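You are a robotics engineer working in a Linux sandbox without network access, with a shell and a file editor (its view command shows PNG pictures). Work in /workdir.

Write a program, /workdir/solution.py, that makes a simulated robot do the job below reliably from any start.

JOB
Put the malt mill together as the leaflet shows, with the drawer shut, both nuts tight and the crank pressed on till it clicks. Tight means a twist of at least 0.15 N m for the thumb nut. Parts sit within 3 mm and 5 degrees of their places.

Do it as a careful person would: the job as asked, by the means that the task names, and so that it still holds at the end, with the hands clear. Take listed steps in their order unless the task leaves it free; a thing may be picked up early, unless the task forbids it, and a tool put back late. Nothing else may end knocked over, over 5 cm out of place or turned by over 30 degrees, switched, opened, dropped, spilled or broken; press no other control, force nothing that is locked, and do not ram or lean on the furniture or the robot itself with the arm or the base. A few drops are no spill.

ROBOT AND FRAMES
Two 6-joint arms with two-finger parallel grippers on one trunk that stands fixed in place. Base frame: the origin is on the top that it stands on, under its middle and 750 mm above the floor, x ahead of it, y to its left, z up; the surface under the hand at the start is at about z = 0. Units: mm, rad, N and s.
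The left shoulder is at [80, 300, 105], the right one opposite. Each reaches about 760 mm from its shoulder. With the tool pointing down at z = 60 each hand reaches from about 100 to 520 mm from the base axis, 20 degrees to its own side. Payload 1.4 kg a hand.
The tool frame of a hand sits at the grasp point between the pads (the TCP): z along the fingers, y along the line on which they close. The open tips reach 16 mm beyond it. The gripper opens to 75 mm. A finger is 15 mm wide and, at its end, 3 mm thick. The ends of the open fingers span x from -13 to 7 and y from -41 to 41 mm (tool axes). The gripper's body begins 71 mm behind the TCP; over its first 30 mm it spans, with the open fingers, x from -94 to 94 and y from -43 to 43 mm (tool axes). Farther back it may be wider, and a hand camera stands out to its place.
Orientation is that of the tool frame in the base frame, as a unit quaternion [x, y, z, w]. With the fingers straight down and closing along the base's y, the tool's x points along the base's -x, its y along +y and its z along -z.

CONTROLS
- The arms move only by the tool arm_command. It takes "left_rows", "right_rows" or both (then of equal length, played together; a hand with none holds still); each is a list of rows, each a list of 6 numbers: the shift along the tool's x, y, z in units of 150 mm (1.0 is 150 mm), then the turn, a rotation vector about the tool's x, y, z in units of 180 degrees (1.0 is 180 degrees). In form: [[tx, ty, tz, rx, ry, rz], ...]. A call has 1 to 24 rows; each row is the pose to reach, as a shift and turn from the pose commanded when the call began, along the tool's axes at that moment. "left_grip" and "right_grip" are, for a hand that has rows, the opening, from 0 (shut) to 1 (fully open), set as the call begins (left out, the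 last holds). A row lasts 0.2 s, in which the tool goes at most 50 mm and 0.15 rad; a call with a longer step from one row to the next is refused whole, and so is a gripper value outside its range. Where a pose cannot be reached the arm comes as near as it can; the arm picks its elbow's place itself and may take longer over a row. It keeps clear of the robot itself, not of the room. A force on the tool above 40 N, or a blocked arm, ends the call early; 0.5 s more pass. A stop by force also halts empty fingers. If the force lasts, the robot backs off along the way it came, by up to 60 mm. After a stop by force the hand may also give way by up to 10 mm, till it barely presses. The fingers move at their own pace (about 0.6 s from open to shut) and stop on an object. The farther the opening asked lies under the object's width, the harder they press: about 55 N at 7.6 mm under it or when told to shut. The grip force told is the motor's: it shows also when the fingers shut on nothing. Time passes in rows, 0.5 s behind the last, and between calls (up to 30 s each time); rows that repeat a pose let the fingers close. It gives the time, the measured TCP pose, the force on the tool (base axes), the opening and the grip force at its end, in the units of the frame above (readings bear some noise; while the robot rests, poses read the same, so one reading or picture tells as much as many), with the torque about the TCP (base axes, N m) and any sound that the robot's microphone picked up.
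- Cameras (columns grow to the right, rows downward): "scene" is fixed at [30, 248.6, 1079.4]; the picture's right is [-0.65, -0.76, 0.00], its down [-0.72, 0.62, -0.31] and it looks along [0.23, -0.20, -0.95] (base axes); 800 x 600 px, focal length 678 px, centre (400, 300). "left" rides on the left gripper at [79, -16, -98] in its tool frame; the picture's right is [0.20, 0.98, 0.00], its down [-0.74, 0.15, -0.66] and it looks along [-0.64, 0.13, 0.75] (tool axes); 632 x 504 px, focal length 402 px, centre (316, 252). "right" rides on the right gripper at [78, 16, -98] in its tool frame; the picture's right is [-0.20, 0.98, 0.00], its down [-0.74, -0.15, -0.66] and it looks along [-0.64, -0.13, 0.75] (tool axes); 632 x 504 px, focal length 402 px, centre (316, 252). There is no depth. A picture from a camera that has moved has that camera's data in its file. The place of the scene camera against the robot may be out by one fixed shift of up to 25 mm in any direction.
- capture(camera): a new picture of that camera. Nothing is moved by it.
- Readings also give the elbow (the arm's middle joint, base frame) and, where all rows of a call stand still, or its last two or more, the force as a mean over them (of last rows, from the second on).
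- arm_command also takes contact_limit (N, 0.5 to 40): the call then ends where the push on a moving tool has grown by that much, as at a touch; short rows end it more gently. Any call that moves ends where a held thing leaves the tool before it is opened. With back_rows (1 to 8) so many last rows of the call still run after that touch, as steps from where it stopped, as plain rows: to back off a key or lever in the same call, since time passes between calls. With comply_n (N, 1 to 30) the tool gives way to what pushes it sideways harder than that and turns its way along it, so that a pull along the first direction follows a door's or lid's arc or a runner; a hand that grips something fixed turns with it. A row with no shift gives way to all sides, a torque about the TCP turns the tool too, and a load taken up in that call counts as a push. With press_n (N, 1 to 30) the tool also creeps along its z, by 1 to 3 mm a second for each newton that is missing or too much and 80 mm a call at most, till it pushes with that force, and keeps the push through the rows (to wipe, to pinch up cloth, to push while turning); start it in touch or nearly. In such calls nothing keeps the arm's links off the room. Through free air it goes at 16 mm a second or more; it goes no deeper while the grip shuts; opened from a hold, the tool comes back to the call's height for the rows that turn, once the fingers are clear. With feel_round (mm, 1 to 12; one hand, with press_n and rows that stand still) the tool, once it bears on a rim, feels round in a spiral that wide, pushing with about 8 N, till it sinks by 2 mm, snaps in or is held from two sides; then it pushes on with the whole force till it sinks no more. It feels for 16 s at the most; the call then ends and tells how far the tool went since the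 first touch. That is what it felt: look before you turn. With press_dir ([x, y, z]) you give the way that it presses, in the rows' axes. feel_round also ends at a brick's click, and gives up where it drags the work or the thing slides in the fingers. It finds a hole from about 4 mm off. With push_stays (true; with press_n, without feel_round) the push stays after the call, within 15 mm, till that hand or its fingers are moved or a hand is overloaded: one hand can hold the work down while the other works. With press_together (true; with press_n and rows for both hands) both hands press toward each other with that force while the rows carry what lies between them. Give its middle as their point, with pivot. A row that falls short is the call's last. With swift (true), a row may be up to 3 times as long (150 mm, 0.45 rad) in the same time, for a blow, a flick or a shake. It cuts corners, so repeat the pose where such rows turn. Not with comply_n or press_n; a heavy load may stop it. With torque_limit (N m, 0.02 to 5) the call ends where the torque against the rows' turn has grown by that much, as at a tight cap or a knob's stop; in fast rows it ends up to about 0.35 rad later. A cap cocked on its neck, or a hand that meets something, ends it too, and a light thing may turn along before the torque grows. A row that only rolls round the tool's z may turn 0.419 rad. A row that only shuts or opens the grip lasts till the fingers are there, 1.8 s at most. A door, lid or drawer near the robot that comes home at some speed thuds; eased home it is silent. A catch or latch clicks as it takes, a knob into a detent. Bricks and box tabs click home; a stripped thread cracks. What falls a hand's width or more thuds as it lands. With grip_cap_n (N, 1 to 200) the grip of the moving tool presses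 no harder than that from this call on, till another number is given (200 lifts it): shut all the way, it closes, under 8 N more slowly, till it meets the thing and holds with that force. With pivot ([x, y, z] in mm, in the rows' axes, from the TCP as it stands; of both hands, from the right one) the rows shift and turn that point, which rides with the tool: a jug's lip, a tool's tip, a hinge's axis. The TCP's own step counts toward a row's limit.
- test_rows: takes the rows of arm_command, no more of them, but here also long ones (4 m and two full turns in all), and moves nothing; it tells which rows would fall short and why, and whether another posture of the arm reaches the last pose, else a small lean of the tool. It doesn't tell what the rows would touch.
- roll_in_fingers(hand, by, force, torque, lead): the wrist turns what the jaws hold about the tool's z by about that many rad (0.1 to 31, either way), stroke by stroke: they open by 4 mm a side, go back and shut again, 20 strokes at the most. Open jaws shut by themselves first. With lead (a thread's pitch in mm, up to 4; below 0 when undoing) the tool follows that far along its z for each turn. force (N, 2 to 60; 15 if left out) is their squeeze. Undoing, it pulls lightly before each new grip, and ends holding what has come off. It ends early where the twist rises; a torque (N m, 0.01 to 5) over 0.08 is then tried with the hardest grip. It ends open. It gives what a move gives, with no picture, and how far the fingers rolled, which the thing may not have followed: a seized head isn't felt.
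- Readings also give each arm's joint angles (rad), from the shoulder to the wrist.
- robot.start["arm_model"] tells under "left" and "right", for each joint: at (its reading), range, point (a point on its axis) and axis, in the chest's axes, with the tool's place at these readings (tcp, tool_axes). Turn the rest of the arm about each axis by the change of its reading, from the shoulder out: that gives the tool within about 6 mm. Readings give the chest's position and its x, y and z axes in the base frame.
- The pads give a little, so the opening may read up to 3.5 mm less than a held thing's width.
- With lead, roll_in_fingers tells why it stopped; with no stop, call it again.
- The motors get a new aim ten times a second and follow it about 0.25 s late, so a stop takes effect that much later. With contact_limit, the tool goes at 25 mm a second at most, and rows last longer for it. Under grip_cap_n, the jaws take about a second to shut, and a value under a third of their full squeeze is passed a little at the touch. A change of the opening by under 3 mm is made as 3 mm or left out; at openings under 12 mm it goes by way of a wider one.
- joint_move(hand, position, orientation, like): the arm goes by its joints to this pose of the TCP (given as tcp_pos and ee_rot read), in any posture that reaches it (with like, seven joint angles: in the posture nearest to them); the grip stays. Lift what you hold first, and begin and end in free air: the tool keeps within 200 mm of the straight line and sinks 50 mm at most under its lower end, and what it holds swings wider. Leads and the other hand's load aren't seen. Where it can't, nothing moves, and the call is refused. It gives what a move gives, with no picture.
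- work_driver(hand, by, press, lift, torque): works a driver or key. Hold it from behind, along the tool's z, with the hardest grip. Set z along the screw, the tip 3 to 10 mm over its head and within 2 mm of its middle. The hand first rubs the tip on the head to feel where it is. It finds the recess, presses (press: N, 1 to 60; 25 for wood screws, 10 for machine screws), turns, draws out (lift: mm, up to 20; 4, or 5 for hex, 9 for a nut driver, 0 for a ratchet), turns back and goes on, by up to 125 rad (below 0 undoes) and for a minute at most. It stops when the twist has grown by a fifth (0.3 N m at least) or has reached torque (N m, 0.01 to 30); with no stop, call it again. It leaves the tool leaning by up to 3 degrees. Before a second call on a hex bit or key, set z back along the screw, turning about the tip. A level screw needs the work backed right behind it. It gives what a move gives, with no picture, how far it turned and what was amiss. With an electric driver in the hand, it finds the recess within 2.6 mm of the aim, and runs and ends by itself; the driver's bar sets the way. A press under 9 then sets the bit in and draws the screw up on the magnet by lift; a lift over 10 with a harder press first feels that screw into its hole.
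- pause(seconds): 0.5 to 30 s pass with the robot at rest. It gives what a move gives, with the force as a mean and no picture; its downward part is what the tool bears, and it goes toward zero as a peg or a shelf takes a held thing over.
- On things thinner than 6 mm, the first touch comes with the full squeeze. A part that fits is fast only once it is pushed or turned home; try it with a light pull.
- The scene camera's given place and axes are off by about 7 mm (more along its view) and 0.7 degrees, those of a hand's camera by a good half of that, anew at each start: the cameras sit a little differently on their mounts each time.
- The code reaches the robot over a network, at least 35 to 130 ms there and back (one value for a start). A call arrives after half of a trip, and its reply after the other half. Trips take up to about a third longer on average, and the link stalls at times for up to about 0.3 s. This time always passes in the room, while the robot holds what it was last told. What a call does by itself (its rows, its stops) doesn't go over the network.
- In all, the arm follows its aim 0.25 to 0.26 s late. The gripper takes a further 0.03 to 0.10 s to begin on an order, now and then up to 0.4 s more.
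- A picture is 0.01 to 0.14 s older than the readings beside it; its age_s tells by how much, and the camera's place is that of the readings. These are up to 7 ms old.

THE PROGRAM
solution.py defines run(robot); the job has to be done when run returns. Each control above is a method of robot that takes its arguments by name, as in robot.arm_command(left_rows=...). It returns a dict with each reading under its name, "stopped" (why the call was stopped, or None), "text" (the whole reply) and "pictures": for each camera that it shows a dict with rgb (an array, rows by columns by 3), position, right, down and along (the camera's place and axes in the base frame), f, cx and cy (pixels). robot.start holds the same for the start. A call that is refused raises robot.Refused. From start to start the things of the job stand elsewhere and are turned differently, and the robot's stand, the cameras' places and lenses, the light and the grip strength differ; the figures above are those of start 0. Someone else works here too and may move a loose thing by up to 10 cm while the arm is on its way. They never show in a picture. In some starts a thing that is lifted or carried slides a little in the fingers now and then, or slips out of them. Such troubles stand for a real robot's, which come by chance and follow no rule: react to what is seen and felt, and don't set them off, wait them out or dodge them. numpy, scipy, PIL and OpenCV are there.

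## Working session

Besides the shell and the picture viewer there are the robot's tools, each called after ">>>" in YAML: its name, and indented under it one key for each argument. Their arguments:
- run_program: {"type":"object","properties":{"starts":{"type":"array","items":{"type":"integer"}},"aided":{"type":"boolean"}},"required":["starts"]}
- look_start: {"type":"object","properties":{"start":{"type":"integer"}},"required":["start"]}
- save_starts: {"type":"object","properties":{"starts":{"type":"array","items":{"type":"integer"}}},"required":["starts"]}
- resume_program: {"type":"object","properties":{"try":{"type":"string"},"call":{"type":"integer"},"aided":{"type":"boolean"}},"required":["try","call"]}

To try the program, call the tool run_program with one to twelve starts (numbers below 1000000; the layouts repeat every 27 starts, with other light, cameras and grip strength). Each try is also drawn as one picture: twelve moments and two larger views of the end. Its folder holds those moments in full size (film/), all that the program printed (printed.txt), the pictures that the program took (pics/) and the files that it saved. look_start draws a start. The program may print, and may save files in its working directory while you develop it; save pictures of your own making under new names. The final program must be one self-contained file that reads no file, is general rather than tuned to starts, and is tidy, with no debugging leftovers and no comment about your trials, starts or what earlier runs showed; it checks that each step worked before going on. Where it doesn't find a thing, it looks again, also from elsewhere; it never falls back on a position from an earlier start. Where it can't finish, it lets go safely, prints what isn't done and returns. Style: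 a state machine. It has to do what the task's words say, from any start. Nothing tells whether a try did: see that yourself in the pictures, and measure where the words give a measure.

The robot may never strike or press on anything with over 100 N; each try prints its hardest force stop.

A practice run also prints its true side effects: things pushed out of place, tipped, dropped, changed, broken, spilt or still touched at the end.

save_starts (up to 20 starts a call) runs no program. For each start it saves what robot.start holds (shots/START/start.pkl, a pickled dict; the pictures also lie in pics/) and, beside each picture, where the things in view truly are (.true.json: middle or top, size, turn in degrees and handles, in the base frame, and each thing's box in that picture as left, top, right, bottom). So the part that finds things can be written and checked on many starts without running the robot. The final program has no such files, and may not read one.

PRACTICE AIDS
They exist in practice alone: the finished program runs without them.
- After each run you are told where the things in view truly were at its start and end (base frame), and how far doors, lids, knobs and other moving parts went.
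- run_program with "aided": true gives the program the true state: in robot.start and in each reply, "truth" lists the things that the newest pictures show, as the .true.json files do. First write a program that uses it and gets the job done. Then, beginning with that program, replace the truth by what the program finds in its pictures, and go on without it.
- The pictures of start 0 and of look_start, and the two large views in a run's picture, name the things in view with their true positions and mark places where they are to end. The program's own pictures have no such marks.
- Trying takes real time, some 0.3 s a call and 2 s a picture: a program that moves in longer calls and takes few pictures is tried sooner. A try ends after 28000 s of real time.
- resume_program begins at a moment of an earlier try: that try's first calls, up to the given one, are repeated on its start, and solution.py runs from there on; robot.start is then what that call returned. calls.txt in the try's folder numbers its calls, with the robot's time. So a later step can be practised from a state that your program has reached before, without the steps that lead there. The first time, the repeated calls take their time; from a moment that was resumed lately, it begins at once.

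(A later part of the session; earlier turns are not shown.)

```bash
cd /workdir; cat src/40_vision.py
```

```text
# --------------------------------------------------------------------------------------- vision

def told_camera(picture):
    return exp(log(from_axes(picture["right"], picture["down"], picture["along"], picture["position"])))


class Lens:
    def __init__(self, picture):
        self.f, self.centre = picture["f"], (picture["cx"] - 0.5, picture["cy"] - 0.5)
        self.size = np.array(picture["rgb"].shape[1::-1])

    def pixels(self, points):
        """Where points in the camera's axes fall; those behind it fall far outside."""
        scale = self.f / np.maximum(points[..., 2], 1e-3)
        return np.stack([points[..., 0] * scale + self.centre[0], points[..., 1] * scale + self.centre[1]], -1)

    def read(self, plane, pixels, *channel):
        """The values at the pixels of a plane, which may be coarser than the picture; outside, those of its rim."""
        column, row = (np.clip((pixels[..., k] + 0.5) * float(size / self.size[k]), 0, size - 1).astype(np.intp)
                       for k, size in enumerate(plane.shape[:-3:-1]))
        return plane[*channel, row, column]

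    def free_of(self, solids):
        """A mask of the pixels that the solids, given as (shape, pose in the camera's axes), leave free; boards count as table."""
        free = np.zeros(self.size[::-1], np.uint8)
        free[3:-3, 3:-3] = 1
        for shape, T in solids:
            for points, material in zip(shape.pieces, shape.materials):
                points = apply(T, points)
                if material != BOARD and points[:, 2].max() > 0:
                    points[:, 2] = np.maximum(points[:, 2], 5)
                    outline = cv2.convexHull(self.pixels(points).astype(np.int32))
                    cv2.fillConvexPoly(free, outline, 0)
                    cv2.polylines(free, [outline], True, 0, 9)
        return free > 0


def colour_table():
    """For each material and tint (log red/green, log blue/green), how much the tint speaks for it.

    Glare and shade move a tint along its line to grey, so it scatters more along that line.
    """
    tints = np.stack(np.meshgrid(TINT_STEPS, TINT_STEPS, indexing="ij"), -1)

    def density(u, v, along, across):
        way = unit(np.array([u, v]))
        off = tints - (u, v)
        return np.exp(-0.5 * ((off @ way / along) ** 2 + (off @ (-way[1], way[0]) / across) ** 2)) / (along * across)

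    materials = np.array([density(*tint) for tint in TINTS])
    usual = 0.5 * density(*TABLE_TINT) + 0.2 * materials[BOARD] + 0.05 * materials[METAL] + 0.3
    return (0.7 * materials / (materials + usual) - 0.3).astype(np.float32)


TINT_STEPS = np.arange(-64, 64) / 40
TINTS = [(-0.52, -0.3, 0.2, 0.09), (0.25, -0.55, 0.3, 0.09), (0.3, -0.85, 0.3, 0.09), (0.3, -0.35, 0.15, 0.08),
         (0, -0.07, 0.1, 0.08), (0.12, -0.2, 0.08, 0.07), (0, -0.05, 0.08, 0.08), (0, -0.05, 0.08, 0.08)]
TABLE_TINT = (-0.23, -0.16, 0.08, 0.06)
COLOUR_TABLE = colour_table()


def colour_evidence(rgb):
    level = np.log(cv2.blur(rgb, (3, 3)).astype(np.float32) + 8)
    steps = np.clip(40 * (level[..., ::2] - level[..., 1:2]) + 64.5, 0, 127).astype(np.intp)
    return COLOUR_TABLE[:, steps[..., 0], steps[..., 1]]


def shrunk(plane, times):
    return cv2.resize(plane, None, fx=min(1 / times, 1), fy=min(1 / times, 1), interpolation=cv2.INTER_NEAREST_EXACT)


BEARINGS = 8                      # edges are sorted by their direction in the picture
BLURS = np.array([1.5, 3, 6, 12, 24])
RING = apply(about(Z, np.arange(8) * PI / 4), X)


class View:
    """One picture of a hand camera."""

    def __init__(self, hand, rgb, q, opening):
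        self.hand, self.lens, self.rgb, self.q, self.opening = hand, hand.lens, rgb, q, opening
        self.maps, self.intruders = {}, []
        self.place()
        self.overlook([])

    def place(self):
        """Works out where the camera was, by the present calibration."""
        self.tool = self.hand.model.tool(self.q)
        self.camera = self.tool @ self.hand.camera.local

    def overlook(self, solids):
        """Searches are to pass over the gripper and these solids."""
        own = [] if self.opening is None else [(gripper(round(self.opening)), self.tool)]
        self.free = self.lens.free_of([(shape, inv(self.camera) @ T) for shape, T in own + solids])

    def tone(self):
        return cv2.GaussianBlur(np.sqrt(self.rgb.astype(np.float32) + 6) * 16, (0, 0), 0.7)

    def edge_distances(self):
        """For each bearing, how far every pixel is from an edge that runs that way."""
        smooth = cv2.GaussianBlur(self.tone, (0, 0), 0.7)
        dx, dy = cv2.Sobel(smooth, cv2.CV_32F, 1, 0), cv2.Sobel(smooth, cv2.CV_32F, 0, 1)
        xx, yy, xy = (dx * dx).sum(2), (dy * dy).sum(2), (dx * dy).sum(2)
        across, size = 0.5 * np.arctan2(2 * xy, xx - yy), np.sqrt(xx + yy)
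        edge = cv2.Canny((size * np.cos(across)).astype(np.int16), (size * np.sin(across)).astype(np.int16), 16, 28, L2gradient=True)
        off = np.cos(2 * (across - np.arange(BEARINGS, dtype=np.float32)[:, None, None] * np.float32(PI / BEARINGS)))
        return np.array([np.minimum(4 * cv2.distanceTransform((~((edge > 0) & (near > 0.75))).astype(np.uint8), cv2.DIST_L2, 3), 255)
                         for near in off], np.uint8)

    def evidence(self, blur):
        """Maps of what speaks for or against an edge of each bearing, or a face of each material, being about here."""
        blur = BLURS[np.abs(np.log(BLURS / blur)).argmin()]
        if blur not in self.maps:
            near = np.exp(-0.5 * (np.arange(256, dtype=np.float32) / 4 / float(blur)) ** 2)[self.edge_distances]
            box_size = (int(8 * blur) + 13,) * 2
            planes = [plane - 0.6 * cv2.blur(plane, box_size) - 0.25 for plane in near]
            planes += [cv2.blur(plane, (int(blur) | 1,) * 2) for plane in colour_evidence(self.rgb)]
            self.maps[blur] = (100 * np.array([shrunk(plane, blur / 2) for plane in planes])).astype(np.int8)
        free = shrunk(self.free.view(np.uint8), blur / 2) > 0
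        free[[0, -1]] = free[:, [0, -1]] = False
        return self.maps[blur] * free

    def rough_scores(self, shape, poses, slack):
        """How well the shape fits at each of many poses, each of which may be off by `slack` mm."""
        T = inv(self.camera) @ poses
        middle = apply(T, shape.middle)
        rim = self.lens.size / 2 + 0.5 * self.lens.f * shape.radius / np.maximum(middle[:, 2:], 50)
        rows = np.nonzero((middle[:, 2] > 50) & (np.abs(self.lens.pixels(middle) - self.lens.centre) < rim).all(1))[0]
        scores = np.zeros(len(poses))
        if len(rows):
            maps = self.evidence(slack * self.lens.f / np.median(middle[rows, 2]))
            T = T[rows].astype(np.float32)
            edges, ways, spots, materials = shape.sketch(unit(inv(T)[:, :3, 3] - shape.middle))
            edges, ways = apply(T, edges), ways @ np.swapaxes(T[:, :3, :3], 1, 2)
            right, down = (ways[..., k] * edges[..., 2] - edges[..., k] * ways[..., 2] for k in (0, 1))
            bearing = np.rint(np.arctan2(-right, down) * (BEARINGS / PI)).astype(np.intp) & (BEARINGS - 1)
            scores[rows] = (self.lens.read(maps, self.lens.pixels(edges), bearing).mean(1)
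                            + self.lens.read(maps, self.lens.pixels(apply(T, spots)), BEARINGS + materials).mean(1)
                            - self.spill(maps[BEARINGS + shape.materials[0]], middle[rows], shape.radius, slack)) / 100
        return scores

    def colour_scores(self, material, points, slack, radius):
        """How much the colours speak for a patch of the material, of about that radius, being at each of the points."""
        local, plane = apply(inv(self.camera), points), self.evidence(slack * self.lens.f / 350)[BEARINGS + material]
        within = self.lens.read(plane, self.lens.pixels(local))
        return (within - (within != 0) * self.spill(plane, local, radius, slack)) / 100

    def spill(self, plane, middles, radius, slack):
        """What speaks against a small thing at each of the middles: that its colour goes on all round it."""
        if radius > 55:
            return 0
        return 1.5 * np.maximum(self.lens.read(plane, self.lens.pixels(middles + (1.2 * radius + slack) * RING[:, None])), 0).mean(0)

    def blockers(self, solids):
        own = [] if self.opening is None else [(gripper(round(self.opening)), self.tool, 0.8)]
        return own + [(shape, T, -0.5) for shape, T in solids]

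    def unhidden(self, points, blockers):
        """Which of the points are in the picture, with nothing before them."""
        local = apply(inv(self.camera), points)
        shown = (local[:, 2] > 30) & (np.abs(self.lens.pixels(local) - self.lens.centre) < self.lens.size / 2 - 5).all(1)
        eye, rays = self.camera[:3, 3], unit(points - self.camera[:3, 3])
        for shape, T, grow in blockers:
            rows = np.nonzero(shown & (norm(np.cross(rays, apply(T, shape.middle) - eye)) < shape.radius + 1))[0]
            if len(rows):
                shown[rows] = ~shape.hides(apply(inv(T), eye), apply(inv(T), points[rows]), grow)
        return shown

    def outline(self, shape, T, blockers):
        """The shape's edge samples that this picture must show."""
        found = shape.seen_edges(apply(inv(T), self.camera[:3, 3]))
        found = found[::1 + len(found) // 700]
        return found[self.unhidden(apply(T, shape.edges[found]), blockers)]

    def match(self, shape, T, found, slack):
        """Looks across each edge sample for the picture's edge, about `slack` pixels either way.

        Returns the offsets, how they change with the pose, the trust in each match, the weight of
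        each sample, and how much better the pose is borne out than one some pixels beside it.
        """
        T = inv(self.camera) @ T
        points, ways = apply(T, shape.edges[found]), shape.edge_ways[found] @ T[:3, :3].T
        flat = points[:, :2] / points[:, 2:]
        run = ways[:, :2] - flat * ways[:, 2:]
        along, scale = unit(run), self.lens.f / points[:, 2:]
        across = along[:, ::-1] * (-1, 1)
        slope = np.c_[across, -(across * flat).sum(1)] * scale @ T[:3, :3]
        outward = np.where((slope * shape.edge_faces[found].sum(1)).sum(1, keepdims=True) < 0, -1, 1)
        across, slope, soft = across * outward, slope * outward, shape.edge_soft[found, None]
        reach = max(10, int(2.5 * slack + 6))
        steps = np.arange(-reach - 0.5, reach + 0.6, 0.5)
        lines = self.lens.pixels(points)[:, None] + steps[:, None] * across[:, None]
        tones = sum(cv2.remap(self.tone, (lines + k * along[:, None]).astype(np.float32), None, cv2.INTER_LINEAR,
                              borderMode=cv2.BORDER_REPLICATE) for k in (-1.5, 0, 1.5)) / 3
        jump = norm(tones[:, 2:] - tones[:, :-2])
        before, here, after = jump[:, :-2], jump[:, 1:-1], jump[:, 2:]
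        peak = (here > before) & (here >= after) & (here > 2)
        places = steps[2:-2] + 0.25 * peak * (before - after) / np.minimum(before - 2 * here + after, -1e-6)
        strength = peak * here / (here + 6)
        # A round surface shows flutes and gleams, too; its outline is the edge beyond which it is calm.
        busy = cv2.blur(here, (14, 1), anchor=(0, 0), borderType=cv2.BORDER_REPLICATE)
        busy = np.pad(busy[:, 4:], ((0, 0), (0, 4)), "edge")
        strength /= 1 + soft * (busy / (0.3 * here + 1)) ** 3
        likely = strength * np.exp(-0.5 * (places / slack) ** 2)
        best = np.arange(len(found)), likely.argmax(1)
        clear = np.clip(strength / 0.5, 0, 1) ** 2
        borne = [(clear * np.exp(-0.5 * ((places - aside) / 1.0) ** 2)).max(1) for aside in (0, -4.5, -3, 3, 4.5)]
        weight = np.minimum(norm(run) * scale[:, 0] * shape.edge_lengths[found] / 4, 1)
        return (places[best], np.c_[slope, np.cross(shape.edges[found], slope)], likely[best] ** 2 / (likely.sum(1) + 0.05),
                weight, borne[0] - np.mean(borne[1:], 0))


class Fit:
    """A shape's pose, drawn from `start` onto the edges in the views.

    Each view may differ from the common pose by `play` (a covariance), as no calibration is perfect.
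    `information` and `pull` tell what the edges alone say of the pose; `quality` (up to 1) how
    well they bear it out, and `amount` how much of the outline was in sight.
    """

    def __init__(self, shape, start, guess, cov, views, solids, play, slacks=(3, 3, 2, 2, 1.3, 1, 1)):
        self.pose, self.quality, self.amount = start, 0, 0
        prior = np.linalg.inv(cov + spread(0.01, 1e-4))
        moves = shape.moves
        own = {view: np.zeros(6) for view in views}
        for k, slack in enumerate(slacks):
            if k % 4 == 0:
                outlines = {view: view.outline(shape, self.pose, view.blockers(solids)) for view in own}
                own = {view: own[view] for view in sorted(own, key=lambda view: -len(outlines[view]))[:8] if len(outlines[view]) > 5}
            if not own:
                self.quality = self.amount = 0
                return
            terms, borne, self.amount = {}, 0, 0
            for view in own:
                offsets, J, trust, weight, support = view.match(shape, self.pose @ exp(own[view]), outlines[view], slack)
                weighted = moves @ J.T * trust * weight / slack ** 2
                information = weighted @ J @ moves
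                terms[view] = np.linalg.solve(np.eye(6) + information @ play, np.c_[information, weighted @ offsets + information @ own[view]])
                borne, self.amount = borne + support @ weight, self.amount + weight.sum()
            self.information, self.pull = np.split(sum(terms.values()), [6], axis=1)
            step = moves @ np.linalg.solve(self.information + prior, self.pull[:, 0] + prior @ log(inv(self.pose) @ guess))
            own = {view: moves @ play @ term @ np.r_[-step, 1] for view, term in terms.items()}
            self.pose, self.pull = self.pose @ exp(step), self.pull[:, 0] - self.information @ step
            self.quality, self.views = borne / (self.amount + 3), list(own)

    @property
    def merit(self):
        return self.quality * self.amount / (self.amount + 15)


def pooled(scores):
    """Sums each column of the views' scores, so that what few views show is not at too great a loss."""
    return np.sum(scores, 0) / np.sqrt((np.count_nonzero(scores, 0) + 1) / 2) if len(scores) > 1 else scores[0]


def search(shape, seeds, cov, views, slack, keep=1):
    """Poses near the seeds at which the shape fits best, by ever finer random trials.

    `cov` is the doubt about each seed, in the table's axes at the shape's middle; the seeds
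    themselves lie about `slack` mm apart.
    """
    prior = np.linalg.inv(cov + spread(0.01, 1e-4))
    metric = np.linalg.inv(spread(1, 1.6 / shape.radius))
    changes = np.zeros((len(seeds), 6))
    if len(seeds) < 50:
        seeds, changes = np.repeat(seeds, 1500, 0), RANDOM.multivariate_normal(np.zeros(6), 1.5 * cov, 1500 * len(seeds))
    while True:
        middles = apply(seeds, shape.middle)
        poses = pose(middles + changes[:, :3], changes[:, 3:]) @ pose(-middles) @ seeds
        scores = pooled([view.rough_scores(shape, poses, slack) for view in views]) - 0.01 * ((changes @ prior) * changes).sum(1)
        order = np.argsort(-scores)[:3000]
        peaks = order[distinct(shape, poses[order], 0.3 * shape.radius + slack, int(keep * max(slack, 1.2) ** 0.7))]
        if slack < 1.2:
            return poses[peaks]
        best = np.union1d(peaks, order[distinct(shape, poses[order], slack, 5 + int(slack))])
        best = np.r_[best, np.repeat(best, 1200 // len(best) + 20)]
        steps = RANDOM.multivariate_normal(np.zeros(6), np.linalg.inv(2 * prior + 1.5 * metric / slack ** 2), len(best))
        steps[:len(set(best))] = 0
        seeds, changes, slack = seeds[best], changes[best] + steps, slack * 0.7


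def distinct(shape, poses, apart, count):
    """The first `count` of the poses, leaving out each that is within `apart` mm of an earlier one."""
    marks = apply(poses, shape.marks)
    left, chosen = np.ones(len(poses), bool), []
    while left.any() and len(chosen) < count:
        chosen.append(left.argmax())
        left &= norm(marks[:, None] - apply(poses[chosen[-1]] @ shape.twins, shape.marks)).max(2).min(1) > apart
    return chosen
```

```bash
cd /workdir; cat build.sh; ls src dev | head -200; wc -l src/*
```

```text
#!/bin/bash
# build.sh [dev files..]: joins src/NN_*.py (+ dev files) into solution.py; without arguments the tracing is left out
cd /workdir
if [ $# -gt 0 ]; then cat src/[0-9]*.py src/dev_hooks.py > solution.py; for f in "$@"; do cat src/dev_$f.py >> solution.py; done
else cat src/[0-9]*.py | grep -v -E '^\s*if TRACE|^TRACE = None|^\s*fit.slack, fit.off = ' > solution.py; fi
python3 -m py_compile solution.py
dev:
__pycache__
a.txt
b.txt
b1.py
b2.py
b3.py
base.py
ck.py
col.npy
col.py
col2.py
crop.py
cs.py
d0.txt
d1.txt
det.py
det2.py
dimfit.py
ds.py
e1.py
e100.py
e101.py
e102.py
e103.py
e104.py
e105.py
e106.py
e107.py
e108.py
e109.py
e110.py
e111.py
e112.py
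e113.py
e114.py
e115.py
e116.py
e117.py
e118.py
e119.py
e120.py
e121.py
e122.py
e123.py
e124.py
e2.py
e3.py
e4.py
e5.py
e6.py
e80.py
e81.py
e82.py
e83.py
e84.py
e85.py
e86.py
e87.py
e88.py
e89.py
e90.py
e91.py
e92.py
e93.py
e94.py
e95.py
e96.py
e97.py
e98.py
e99.py
ed.py
errfit.py
errfit2.py
f3
fake.py
fingfit.py
g4.py
ho.pkl
initcams.py
kin0.py
lay.py
lg.sh
models0.py
mont.py
nb.py
nc.py
o1
o2
ortho.py
p.out
pcase.py
pf
pl.py
ps0.txt
ps1.txt
psim.py
rb.pkl
rb.py
rd.py
s1.txt
s2.txt
s3.txt
s4.txt
sb
sb.sh
sb1.py
sb2.py
sb3.py
sc.py
sc2.py
sfm.py
shape.py
sim.py
simA.py
sol_c7a.py
sol_c8a.py
sol_c9a.py
summ.py
sw.py
t1.py
t2.py
t3.py
t4.py
t5.py
t6.py
t7.py
t8.py
t9.py
t_127.py
t_130.py
t_23.py
t_9.py
t_9b.py
t_b.py
t_cap.py
t_cap2.py
t_cr.py
t_dr.py
t_drop.py
t_g.py
t_g2.py
t_h.py
t_h2.py
t_hc.py
t_hc2.py
t_hc3.py
t_hop.py
t_i.py
t_nw.py
t_ob.py
t_obs.py
t_obs2.py
t_pf.py
t_pf2.py
t_r.py
t_shove.py
t_u.py
t_ws.py
tomo.py
tru.py
unused.py
vm.py
vs.py
ws.py

src:
10_geometry.py
20_shapes.py
30_belief.py
40_vision.py
50_motion.py
60_world.py
70_grasps.py
75_floor.py
80_skills.py
90_job.py
dev_0.py
dev_a.py
dev_b.py
dev_c.py
dev_d.py
dev_e.py
dev_h.py
dev_hooks.py
dev_survey.py
   185 src/10_geometry.py
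   262 src/20_shapes.py
   169 src/30_belief.py
   293 src/40_vision.py
   347 src/50_motion.py
   424 src/60_world.py
   279 src/70_grasps.py
    75 src/75_floor.py
   469 src/80_skills.py
   296 src/90_job.py
     1 src/dev_0.py
    16 src/dev_a.py
    23 src/dev_b.py
    17 src/dev_c.py
    13 src/dev_d.py
    10 src/dev_e.py
    16 src/dev_h.py
   106 src/dev_hooks.py
     7 src/dev_survey.py
  3008 total
```

```bash
cd /workdir; grep -n "solids(\|obstacles(\|self\.way\|\.way\b" src/*.py | cut -c1-220; echo; awk 'length>140 {print FILENAME": "FNR": "length}' src/[0-9]*.py; grep -ln "solids(\|obstacles(" dev/*.py | tr '\n' ' '
```

```text
src/20_shapes.py:224:def finger_solids(opening, sections=FINGER):
src/20_shapes.py:229:def gripper_solids(opening):
src/20_shapes.py:230:    return finger_solids(opening) + [box((-94, 13), (-70, 70), (-90, -62), ROBOT)]
src/20_shapes.py:233:OPEN_FINGERS = Shape(finger_solids(FULL_OPENING, FINGER[:5]))
src/20_shapes.py:238:    return Shape(gripper_solids(opening), step=20)
src/50_motion.py:69:        things = least_gap(centres, radii, self.world.obstacles([*ignore, self.load]))
src/50_motion.py:83:            solids = self.world.obstacles([self.load]) + [(FIXTURES, np.eye(4))]
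src/60_world.py:52:    def solids(self, but=None):
src/60_world.py:60:    def obstacles(self, ignore=()):
src/60_world.py:103:        solids, plenty = self.solids(but=thing) + view.intruders, 8 + 0.55 * thing.shape.radius
src/60_world.py:140:        shape, step, solids = thing.shape, 3 + 0.16 * thing.shape.radius, self.solids(but=thing)
src/60_world.py:266:        bodies, solids = [roller.pose for roller in lost if drive.known and short.known], self.solids()
src/60_world.py:275:                self.adopt(roller, rough_fit(roller.shape, body, views, self.solids()))
src/60_world.py:306:        front, back = (rough_fit(FRAME, T, views, self.solids(but=self.frame)) for T in self.frame.pose @ HALF_TURN)
src/60_world.py:339:            wanted *= 1 - 0.7 * worth_of(view.camera) * view.unhidden(spots, view.blockers(self.solids()))
src/60_world.py:341:        worth = worth_of(hand.model.tool(q) @ hand.camera.local) * hand.shows(q, spots, self.solids())
src/60_world.py:397:        solids = self.solids() + [(gripper(round(hand.other.opening)), hand.other.pose)]
src/70_grasps.py:47:        self.way, self.tools = way, tools[room > self.STAND_OFF - 0.5]
src/70_grasps.py:160:        fixed[least_gap(points, np.zeros(points.shape[1]), hand.world.obstacles([thing, *hand.world.mill])) < 0] = np.inf
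src/70_grasps.py:209:    solids, taking, placing = hands[0].world.obstacles([thing]), [], []
src/80_skills.py:234:        room = Floor(self.obstacles([thing]), over_boards=True).room(spots) - reach
src/80_skills.py:293:        floor = Floor(self.obstacles([thing]), over_boards=self.ground(thing.middle[None])[0] > 0)
src/90_job.py:107:        slides = Slides(self.obstacles(self.mill), self.frame.pose)
src/dev_hooks.py:69:    dev_draw(view, w.solids(), 'v%03d.jpg' % w.robot.calls)

src/30_belief.py: 168: 149
src/40_vision.py: 242: 143
src/50_motion.py: 123: 146
src/50_motion.py: 226: 141
src/60_world.py: 115: 142
src/60_world.py: 141: 148
src/60_world.py: 180: 145
src/60_world.py: 195: 143
src/60_world.py: 200: 141
src/60_world.py: 270: 157
src/60_world.py: 298: 141
src/70_grasps.py: 178: 141
src/70_grasps.py: 252: 143
src/70_grasps.py: 268: 143
src/80_skills.py: 127: 242
src/80_skills.py: 165: 148
src/80_skills.py: 214: 175
src/80_skills.py: 237: 171
src/80_skills.py: 393: 198
src/80_skills.py: 452: 166
src/90_job.py: 48: 142
src/90_job.py: 53: 152
src/90_job.py: 111: 147
src/90_job.py: 115: 153
src/90_job.py: 145: 184
src/90_job.py: 163: 195
src/90_job.py: 219: 143
src/90_job.py: 222: 172
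src/90_job.py: 270: 153
dev/e103.py dev/e104.py dev/e113.py dev/e119.py dev/e121.py dev/e122.py dev/e80.py dev/e82.py dev/e88.py dev/fingfit.py dev/psim.py dev/sb3.py dev/sol_c7a.py dev/sol_c8a.py dev/sol_c9a.py dev/t3.py dev/t7.py dev/t8.py dev/t_drop.py dev/t_hop.py dev/t_obs.py dev/t_r.py dev/t_shove.py dev/t_ws.py dev/tru.py 
```

```bash
cd /workdir; cat src/60_world.py
```

```text
# ---------------------------------------------------------------------------------------- world

UNEXPLORED = Shape([box((100, 700), (-650, 650), (0, 70), PAPER), box((160, 700), (-220, 220), (0, 160), PAPER),
                    box((250, 700), (-420, 420), (0, 160), PAPER)], step=100)
BACKGROUND = Shape([hull([(x, y, z) for x, z in ((470, 0), (600, 270), (800, 270), (800, 0)) for y in (-400, 400)], PAPER)], step=100)
TABLE_SPOTS = np.array([(x, y, 20) for x in range(140, 541, 40) for y in range(-600, 601, 40)], float)
TABLE_LOW, TABLE_HIGH = (100, -600), (560, 600)
FLATNESS = np.diag([0, 0, 1 / 0.3, 1 / (0.05 * DEG), 1 / (0.05 * DEG), 0]) ** 2
GOOD_FIT, SURE_FIT = 0.3, 0.45
TRACE = None
SURPRISE = 40     # a match farther than this from the belief (chi squared) is taken for a false one
NUDGED, SLID, SLIPPED = spread(4, 5 * DEG), spread((4, 4, 0), (0, 0, 4 * DEG)), spread((3, 0.3, 3), np.array([2, 5, 2]) * DEG)
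CREPT = spread((0.3, 4, 0.3), 0.3 * DEG)      # the shut drawer may creep out
PARKED = np.array([-0.25, -0.45, 1.45, 1.25, PI / 2, 0])
MODEL_DOUBT, VIEW_PLAY = spread(0.25, 0.15 * DEG), spread(1.2, 0.3 * DEG)
SIZE_DOUBT = 0.2  # how far a model's size may be off, which shows as an error in depth


class World:
    """The robot and all it knows of the things on the table."""

    def __init__(self, robot):
        self.robot, self.belief = robot, Belief()
        self.hands = [Hand(self, name) for name in SIDES]
        self.things = []
        self.frame, self.leaflet = self.add("frame", FRAME), self.add("leaflet", LEAFLET)
        self.drawer, self.lid, self.hopper = self.add("drawer", DRAWER), self.add("lid", LID), self.add("hopper", HOPPER)
        self.boards = [self.add("roller board", ROLLER_BOARD), self.add("hopper board", HOPPER_BOARD)]
        self.rollers = [self.add("drive roller", DRIVE_ROLLER), self.add("short roller", SHORT_ROLLER)]
        self.crank = self.add("crank", CRANK)
        self.caps = [self.add(f"cap {k}", CAP) for k in (1, 2)]
        self.nuts = [self.add(f"nut {k}", NUT) for k in (1, 2)]
        self.standing, self.scenery, self.fitted = [self.frame, *self.boards], [self.leaflet, *self.boards], []
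        self.explored, self.sounds, self.mirages = False, "", []
        self.unknown = [(BACKGROUND, np.eye(4))]      # the leaflet stands there, and is hard to place

    def add(self, name, shape):
        self.things.append(Thing(self.belief, name, shape))
        return self.things[-1]

    def hear(self, reply):
        self.sounds += str(reply.get("heard", ""))
        for hand in self.hands:
            thing = hand.load
            if thing and hand.opening < 0.4 * hand.pinch.width:
                hand.load, hand.model.burden = None, 0
                thing.lose()
                raise Slip(f"the {thing.name} slipped out of the fingers")

    def solids(self, but=None):
        return [(thing.shape, thing.pose) for thing in self.things if thing.known and thing is not but]

    @property
    def mill(self):
        """The frame and all that has been put on it."""
        return [thing for thing in self.things if thing.rides_on(self.frame)]

    def obstacles(self, ignore=()):
        return [(thing.shape, thing.pose) for thing in self.things if thing.known and thing not in ignore]

    @contextlib.contextmanager
    def wary(self, space):
        """For a while, keeps the arms out of a space where things may be that have not been seen."""
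        self.unknown.append((space, np.eye(4)))
        try:
            yield
        finally:
            self.unknown.pop()

    def match(self, views, shape, guess, J, solids):
        """Fits a shape near the guess, whose doubt is that of J @ the belief's errors."""
        cov = shape.moves @ (self.belief.cov(J) + MODEL_DOUBT) @ shape.moves
        to_middle = adjoint(pose(-apply(guess, shape.middle)) @ guess)
        loose = to_middle @ cov @ to_middle.T
        slack = np.sqrt(np.diag(loose) @ np.repeat([1, shape.radius ** 2 / 3], 3))
        starts = [guess]
        if slack > 2.5:
            starts += [*search(shape, guess[None], loose, views, 0.4 * slack, keep=1 + int(slack > 10)),
                       *guess @ exp(RANDOM.multivariate_normal(np.zeros(6), cov, 3 * int(slack > 5)))]
        depth = np.r_[apply(inv(guess), views[0].camera[:3, 3]) - shape.middle, 0, 0, 0] * SIZE_DOUBT / shape.radius
        fit = max((Fit(shape, start, guess, cov, views, solids, MODEL_DOUBT + np.outer(depth, depth)) for start in starts),
                  key=lambda fit: fit.quality)
        fit.slack, fit.off = slack, log(inv(guess) @ fit.pose)
        if fit.amount:
            off = log(inv(guess) @ fit.pose)
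            if off @ np.linalg.solve(cov + np.linalg.inv(fit.information + np.linalg.inv(spread(100, 1))), off) > SURPRISE:
                fit.quality = 0
        return fit

    def take_in(self, fit, guess, J):
        self.belief.learn(J, fit.information, fit.pull + fit.information @ log(inv(guess) @ fit.pose))

    def measure(self, view, thing, least, shift=0):
        """Matches the thing to the view, where it is believed to be or else within `shift` (a covariance) of that.

        A good match goes into the belief.  If it took the shift, the arms' calibration may be to blame as well.
        """
        view.hand.model.set_joints(view.q)
        view.place()
        J = thing.seen_from(view.hand.camera)[1]
        solids, plenty = self.solids(but=thing) + view.intruders, 8 + 0.55 * thing.shape.radius
        fit = self.match([view], thing.shape, thing.pose, J, solids)
        if np.any(shift) and fit.quality < SURE_FIT:
            before = self.belief.P.copy()
            thing.doubt(shift)
            for hand in self.hands:
                hand.model.doubt()
            wider = self.match([view], thing.shape, thing.pose, J, solids)
            if wider.quality > max(fit.quality + 0.1, least) and wider.amount > plenty:
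                fit = wider
            else:
                self.belief.P = before
        fit.good = fit.amount > (plenty if least >= SURE_FIT else 12) and fit.quality > least * np.clip(0.4 + 4.7 / fit.amount ** 0.5, 0.7, 1)
        thing.denied = fit.amount > 30 and fit.quality < 0.1
        if fit.good:
            self.take_in(fit, thing.pose, J)
            view.place()
        if TRACE: TRACE(view, thing, fit)
        return fit

    def look(self, hand, *things, afar=False):
        """Takes a picture and measures the things in it, which may have been nudged; returns those that were made out."""
        view = hand.snap()
        view.intruders = [(gripper(round(hand.other.opening)), hand.other.pose)]
        return [thing for thing in things
                if self.measure(view, thing, *((SURE_FIT, 9 * self.nudge(thing)) if afar else (GOOD_FIT, self.nudge(thing)))).good]

    def nudge(self, thing):
        """How the thing may have moved unnoticed, as a covariance."""
        if isinstance(thing.parent, ArmModel):
            return adjoint(inv(thing.local)) @ SLIPPED @ adjoint(inv(thing.local)).T
        if thing is self.drawer and thing in self.fitted:
            return CREPT
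        return SLID if thing in self.standing else 0 * NUDGED if thing in self.fitted else NUDGED

    def candidates(self, thing, views, low, high, loose=None):
        """The best fits of a thing that lies loose between the table's points `low` and `high`."""
        shape, step, solids = thing.shape, 3 + 0.16 * thing.shape.radius, self.solids(but=thing)
        places = np.array(list(itertools.product(*(np.arange(a, b + step, step) for a, b in zip(low, high)), [0 if thing in self.standing else 7])))
        places = places[np.abs(places[:, 1]) < TABLE_HIGH[1] + 20 - 0.6 * shape.radius]
        for view in views:      # the boards' holders look like a nut, but bear other parts
            view.overlook([(other, T) for other, T in solids if shape is NUT or other.materials[0] != BOARD])
        seeds = []
        ups = shape.ups if self.explored else shape.ups[:1]
        for up in ups:
            rests = shape.resting(up, 1.3 * step)
            hearts = places + apply(rests[0], shape.pieces[0].mean(0))
            hints = pooled([view.colour_scores(shape.materials[0], hearts, step / 2, shape.radius) for view in views])
            chosen = np.argsort(-hints)[:min(2000, 20000 // len(rests) // len(ups))]
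            seeds.append((pose(places[chosen, None]) @ rests).reshape(-1, 4, 4))
        seeds, fits = np.concatenate(seeds), []
        if loose is None:
            lift, tip = (2, 0.01) if thing in self.standing else (8, min(0.2, 14 / shape.radius))
            loose = spread((step, step, lift), (tip, tip, step / shape.radius))

        def try_out(starts):
            fits.extend(rough_fit(shape, T, views, solids) for T in starts if not sunk(shape, T, solids))
            fits.sort(key=lambda fit: -self.credit(thing, fit))

        def near(poses):
            return norm(apply(seeds, shape.middle)[:, None, :2] - apply(poses, shape.middle)[:, :2]).min(1) < 10 + 0.55 * shape.radius

        if thing.last_pose is not None:
            try_out([thing.last_pose, search(shape, thing.last_pose[None], loose / 4, views, 0.2 * step)[0]])
        if shape.spin is X and self.boards[0].known:
            try_out(search(shape, T[None], loose / 4, views, 0.2 * step)[0] for T in self.boards[0].pose @ CRADLES)
        fresh = np.ones(len(seeds), bool)
        for _ in range(3):
            peaks = search(shape, seeds[fresh], loose, views, 0.55 * step, keep=5)
            try_out(peaks)
            fresh &= ~near(peaks)
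            if fresh.sum() < 50 or fits and self.credit(thing, fits[0]) > SURE_FIT:
                break
        if fits and len(ups) > 1 and near(fits[0].pose[None]).any():
            try_out(search(shape, seeds[near(fits[0].pose[None])], loose, views, 0.4 * step, keep=4))
        if fits and shape.spin is None:
            bulk = apply(fits[0].pose, shape.spots.mean(0))
            try_out(search(shape, T[None], loose / 4, views, 0.2 * step)[0] for T in pose(bulk) @ QUARTER_TURNS[1:] @ pose(-bulk) @ fits[0].pose)
        if self.explored:
            try_out([self.laid_flat(shape, fit.pose) for fit in fits[:3]])
        return fits

    def laid_flat(self, shape, T):
        """T, tipped onto the nearest side that the shape can lie on, and set on the ground."""
        T = levelled(T @ pose(shape.middle), max(shape.ups, key=lambda up: T[2, :3] @ up)) @ pose(-shape.middle)
        corners = apply(T, shape.corners)
        return pose((self.ground(corners) - corners[:, 2]).max() * Z) @ T

    def credit(self, thing, fit):
        """A fit's merit, less if it is sunk in the ground, and for each time that such a thing was looked for there in vain."""
        shape, corners = thing.shape, apply(fit.pose, thing.shape.corners)
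        depth = (self.ground(corners) - corners[:, 2]).max() * self.explored
        misses = sum(len(distinct(shape, np.array([T, fit.pose]), 8 + 0.1 * shape.radius, 2)) < 2 for kind, T in self.mirages if kind is shape)
        return fit.merit / (1 + (max(depth, 0) / (6 + shape.radius / 12)) ** 4) * 0.75 ** misses

    def beyond_boards(self, points):
        """How far each point is outside the nearest board's edge."""
        return np.min([(np.abs(apply(inv(board.pose), points))[:, :2] - board.shape.high[:2]).max(1) for board in self.boards if board.known]
                      + [np.full(len(points), np.inf)], 0)

    def ground(self, points):
        return BOARD_TOP * (self.beyond_boards(points) < 0)

    def miss(self, thing, trouble="is not where it was"):
        """The thing may not be where it is believed to be; unless a look from afar shows it there, it is lost."""
        thing.confirmed = not thing.confirmed and self.confirm(thing)
        if not thing.confirmed:
            self.mirages.append((thing.shape, thing.pose))
            thing.lose()
        raise Setback(f"the {thing.name} {trouble}")

    def confirm(self, thing):
        """Looks at a thing from afar, allowing for a small move.  Returns whether it was clearly made out."""
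        sights, spot = [], thing.middle
        for hand in 2 * sorted((hand for hand in self.hands if not hand.load), key=lambda hand: -hand.side * spot[1]):
            if not hand.other.load:
                self.park(hand.other)
            if self.observe(hand, [thing], spot, away_from=sights, afar=True):
                return True
            sights.append(unit(spot - hand.camera.pose[:3, 3]))
        return False

    def adopt(self, thing, fit):
        """Takes the fit as the thing's pose, which is then only as sure as the camera that saw it best."""
        view = fit.views[0]
        view.hand.model.set_joints(view.q)
        thing.put(inv(view.camera) @ fit.pose, spread(1.5, 1.5 / thing.shape.radius), view.hand.camera)
        self.leave(thing)
        view.hand.model.set_joints(view.hand.q)

    def leave(self, thing):
        """From now on the thing stays where it is on the table; if it is one that stands flat, that is a measurement."""
        before = self.belief.P
        for _ in range(3 if thing in self.standing else 0):
            self.belief.P = before.copy()
            flat = levelled(pose((0, 0, -thing.pose[2, 3])) @ thing.pose)
            self.belief.learn(thing.jacobian(), FLATNESS, FLATNESS @ log(inv(thing.pose) @ flat))
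        thing.attach(None)

    def find(self, thing, views, low=TABLE_LOW, high=TABLE_HIGH, least=0.35):
        """Searches the views for a thing, between the table's points `low` and `high`.  Returns whether it was found."""
        thing.put(None, 0)
        if thing in self.rollers and not self.rollers[0].known:
            self.find_rollers(views, low, high, 0.75 * least)
        else:
            self.find_one(thing, views, low, high, least * (0.4 if thing in self.scenery else 1))
        return thing.known

    def find_one(self, thing, views, low, high, least):
        fits = self.candidates(thing, views, low, high)
        if TRACE: dev_found(self, thing, fits)
        if fits and thing.last_pose is None:
            thing.last_pose = fits[0].pose
        if fits and self.credit(thing, fits[0]) > least:
            self.adopt(thing, fits[0])

    def find_rollers(self, views, low, high, least):
        """The short roller's model fits both; the drive roller is the one on which the long end is seen."""
        drive, short = self.rollers
        lost = [roller for roller in self.rollers if not roller.known]
        drive.shape = SHORT_ROLLER
        for roller in lost:
            self.find_one(roller, views, low, high, least)
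        bodies, solids = [roller.pose for roller in lost if drive.known and short.known], self.solids()
        drive.shape = DRIVE_ROLLER
        for roller in lost:
            roller.lose()
        ends = [(Fit(LONG_END, T, T, spread(1, 0.3 * DEG), views, solids, VIEW_PLAY).merit, k, T) for k, body in enumerate(bodies) for T in body @ HALF_TURN]
        merit, k, T = max(ends, key=lambda option: option[0], default=(0, None, None))
        if TRACE: print('   ends', np.round([end[0] for end in ends], 2).tolist())
        if merit > 0.7 * least:
            for roller, body in zip(lost, (T, bodies[k - 1])):
                self.adopt(roller, rough_fit(roller.shape, body, views, self.solids()))

    def share_seen(self, view, thing):
        return view.unhidden(apply(thing.pose, thing.shape.spots[::8]), view.blockers([])).mean()

    def calibrate(self, views, things, rounds):
        """Measures the things in all views, the clearest matches first; each round is (least share in sight, least quality)."""
        done = []
        for share, least in rounds:
            for view, thing in itertools.product(views, things):
                if thing.known and (view, thing) not in done and self.share_seen(view, thing) > share:
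                    if self.measure(view, thing, least).good:
                        done.append((view, thing))
        for view in views:
            view.place()
        for hand in self.hands:
            hand.model.set_joints(hand.q)
        return done

    def first_sight(self, views):
        """Finds the frame while the arms are still far from calibrated, in whichever single view shows it best."""
        middle = TABLE_SPOTS[np.abs(TABLE_SPOTS[:, 1]) < 250] + 80 * Z
        best = sorted(views, key=lambda view: -np.maximum(view.colour_scores(GREEN, middle, 6, FRAME.radius), 0).sum())[:4]
        fits = [fit for view in best for fit in self.candidates(self.frame, [view], (200, -260), (500, 260), spread(20, (0.06, 0.06, 0.15)))]
        fit = max(fits, key=lambda fit: fit.merit * min(fit.amount, 200), default=None)
        if fit and fit.quality > 0.35:
            self.adopt(self.frame, fit)
        return self.frame.known

    def face_frame(self, views):
        """The frame looks much the same from behind; this settles which side is its front."""
        front, back = (rough_fit(FRAME, T, views, self.solids(but=self.frame)) for T in self.frame.pose @ HALF_TURN)
        if back.quality > front.quality:
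            self.frame.relabel(HALF_TURN[1])
        return abs(back.quality - front.quality)

    def learn_mount(self, views):
        """The open fingers, the same in all of a camera's pictures, show how it sits."""
        hand = views[0].hand
        J = -adjoint(hand.camera.local) @ np.eye(len(self.belief.P))[hand.camera.at]
        fit = self.match([View(hand, view.rgb, hand.q, None) for view in views], OPEN_FINGERS, hand.pose, J, [])
        if fit.quality > GOOD_FIT / 2:
            self.take_in(fit, hand.pose, J)
        return fit

    def rise(self, hand):
        """Lifts the fingertips straight up from where they start, leaning the tool only as far as the reach asks."""
        start = hand.pose
        lean = unit(np.cross(start[:3, 3] - LINK_ENDS[0] * (1, hand.side, 1), Z))
        postures = []
        for height in np.linspace(start[2, 3], 230, 8)[1:]:
            tools = pose(np.r_[start[:2, 3], height], np.multiply.outer(np.arange(0, 60) * DEG, lean)) @ pose(-start[:3, 3]) @ start
            q = hand.model.solve(tools)
            postures.append(q[np.argmax(joint_room(q) > 0.08)])
        hand.follow(postures, 0.6)

    def tour(self, hand, spots, count, earlier=(), distances=(250, 480)):
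        """Takes `count` pictures that, with the earlier ones, show the spots several times, from near and from above."""
        def worth_of(cameras):
            sight = spots - cameras[..., None, :3, 3]
            return np.clip(-400 * sight[..., 2] / norm(sight) ** 2, 0, 1) ** 2

        wanted, stops = np.ones(len(spots)), []
        for view in earlier:
            wanted *= 1 - 0.7 * worth_of(view.camera) * view.unhidden(spots, view.blockers(self.solids()))
        q = hand.viewpoints(RANDOM.choice(spots, 200, p=wanted / wanted.sum()), distances, 50 * DEG, 500)
        worth = worth_of(hand.model.tool(q) @ hand.camera.local) * hand.shows(q, spots, self.solids())
        for _ in range(count if len(q) else 0):
            best = np.argmax(worth @ wanted)
            stops.append(q[best])
            wanted *= 1 - 0.7 * worth[best]
            worth *= np.minimum(norm(q - q[best]), 1)[:, None]
        views = []
        while stops:
            with contextlib.suppress(NoWay):
                hand.travel(stops.pop(np.argmin(norm(np.array(stops) - hand.q))))
                views.append(hand.snap())
        return views

    def relocate(self, thing):
        """Searches for a thing round where it was last, then farther and farther off."""
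        thing.lose()
        last = pose(300 * X) if thing.last_pose is None else thing.last_pose
        views, height = [], np.ptp(thing.shape.corners @ thing.shape.ups.T, axis=0).max() + 25
        for reach, count, least in ((130, 3, 0.35), (260, 4, 0.33), (1200, 8, 0.25)):
            spots = TABLE_SPOTS[norm(TABLE_SPOTS[:, :2] - last[:2, 3]) < reach + thing.shape.radius / 2]
            fresh = []
            for hand in self.hands:
                own = spots[spots[:, 1] * hand.side > -130]
                if not hand.load and len(own) > 0.5 * len(spots):
                    with self.wary(Shape([box((100, 650), (-650, 650), (0, height), PAPER)], step=100)), contextlib.suppress(NoWay):
                        self.park(hand.other)
                        hand.ready(FULL_OPENING)
                        fresh += self.tour(hand, own, count, views + fresh, (200 + thing.shape.radius, 330 + thing.shape.radius))
            if self.drawer in self.fitted:
                self.drawer.doubt(CREPT)
            self.calibrate(fresh, self.standing + [self.drawer] * (self.drawer in self.fitted), [(0.2, 0.35)])
            views += fresh
            if fresh and self.find(thing, views, spots[:, :2].min(0) - 20, spots[:, :2].max(0) + 20, least):
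                if thing is self.frame and last[:3, 0] @ thing.pose[:3, 0] < 0:      # it looks much the same from behind
                    thing.relabel(HALF_TURN[1])
                return
        raise Setback(f"the {thing.name} is not found")

    def observe(self, hand, things, spot, avoid=(), away_from=(), afar=False):
        """Brings the free hand's camera to where it sees the spot best, across the given lines of sight, and measures the things.

        `avoid` are postures that the other arm is about to take.  From `afar` it takes in a whole thing, and allows for more of a move.
        """
        hand.ready(FULL_OPENING)
        theirs, radii = hand.other.balls(np.array([hand.other.q, *avoid]))
        theirs, radii = theirs[:, radii > 8].reshape(1, -1, 3), np.tile(radii[radii > 8], len(theirs))
        q = np.zeros((0, 6))
        for _ in range(6):
            more = hand.viewpoints([spot], np.array([150, 430]) + afar * things[0].shape.radius, (50 if afar else 70) * DEG, 800)
            if len(more):
                mine, my_radii = hand.balls(more)
                q = np.vstack([q, more[ball_gap(mine[:, ::3], my_radii[::3], theirs, radii) > 50]])
            if len(q) > 30:
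                break
        if not len(q):
            return []
        solids = self.solids() + [(gripper(round(hand.other.opening)), hand.other.pose)]
        sight = spot - (hand.model.tool(q) @ hand.camera.local)[:, :3, 3]
        worth = np.min([norm(np.cross(unit(sight), line)) for line in away_from] + [np.ones(len(q))], 0) / norm(sight)
        for thing in things:
            points = apply(thing.pose, thing.shape.spots + 1.5 * thing.shape.spot_faces)
            nearest = np.argsort(norm(points - spot))
            worth *= np.sqrt(hand.shows(q, points[nearest[:120:4]], solids).mean(1) * hand.shows(q, points[nearest[::16]], solids).mean(1))
        worth *= np.exp(-0.1 * norm(q - hand.q))
        for best in np.argsort(-worth)[:3]:
            with contextlib.suppress(NoWay):
                hand.travel(q[best])
                return self.look(hand, *things, afar=afar)
        return []

    def park(self, hand):
        if norm(hand.q - PARKED) > 0.1:
            hand.travel(PARKED)


def sunk(shape, T, solids):
    """Whether a shape at T would be deep in the table or in one of the solids."""
    points = apply(T, shape.spots[::4] - shape.spot_faces[::4])
    inside = np.any([other.heights(apply(inv(at), points)).min(1) < 0 for other, at in solids], 0)
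    return np.mean(inside | (points[:, 2] < -4)) > 0.35


def rough_fit(shape, T, views, solids):
    return Fit(shape, T, T, spread(3, 3 / shape.radius), views, solids, VIEW_PLAY)
```

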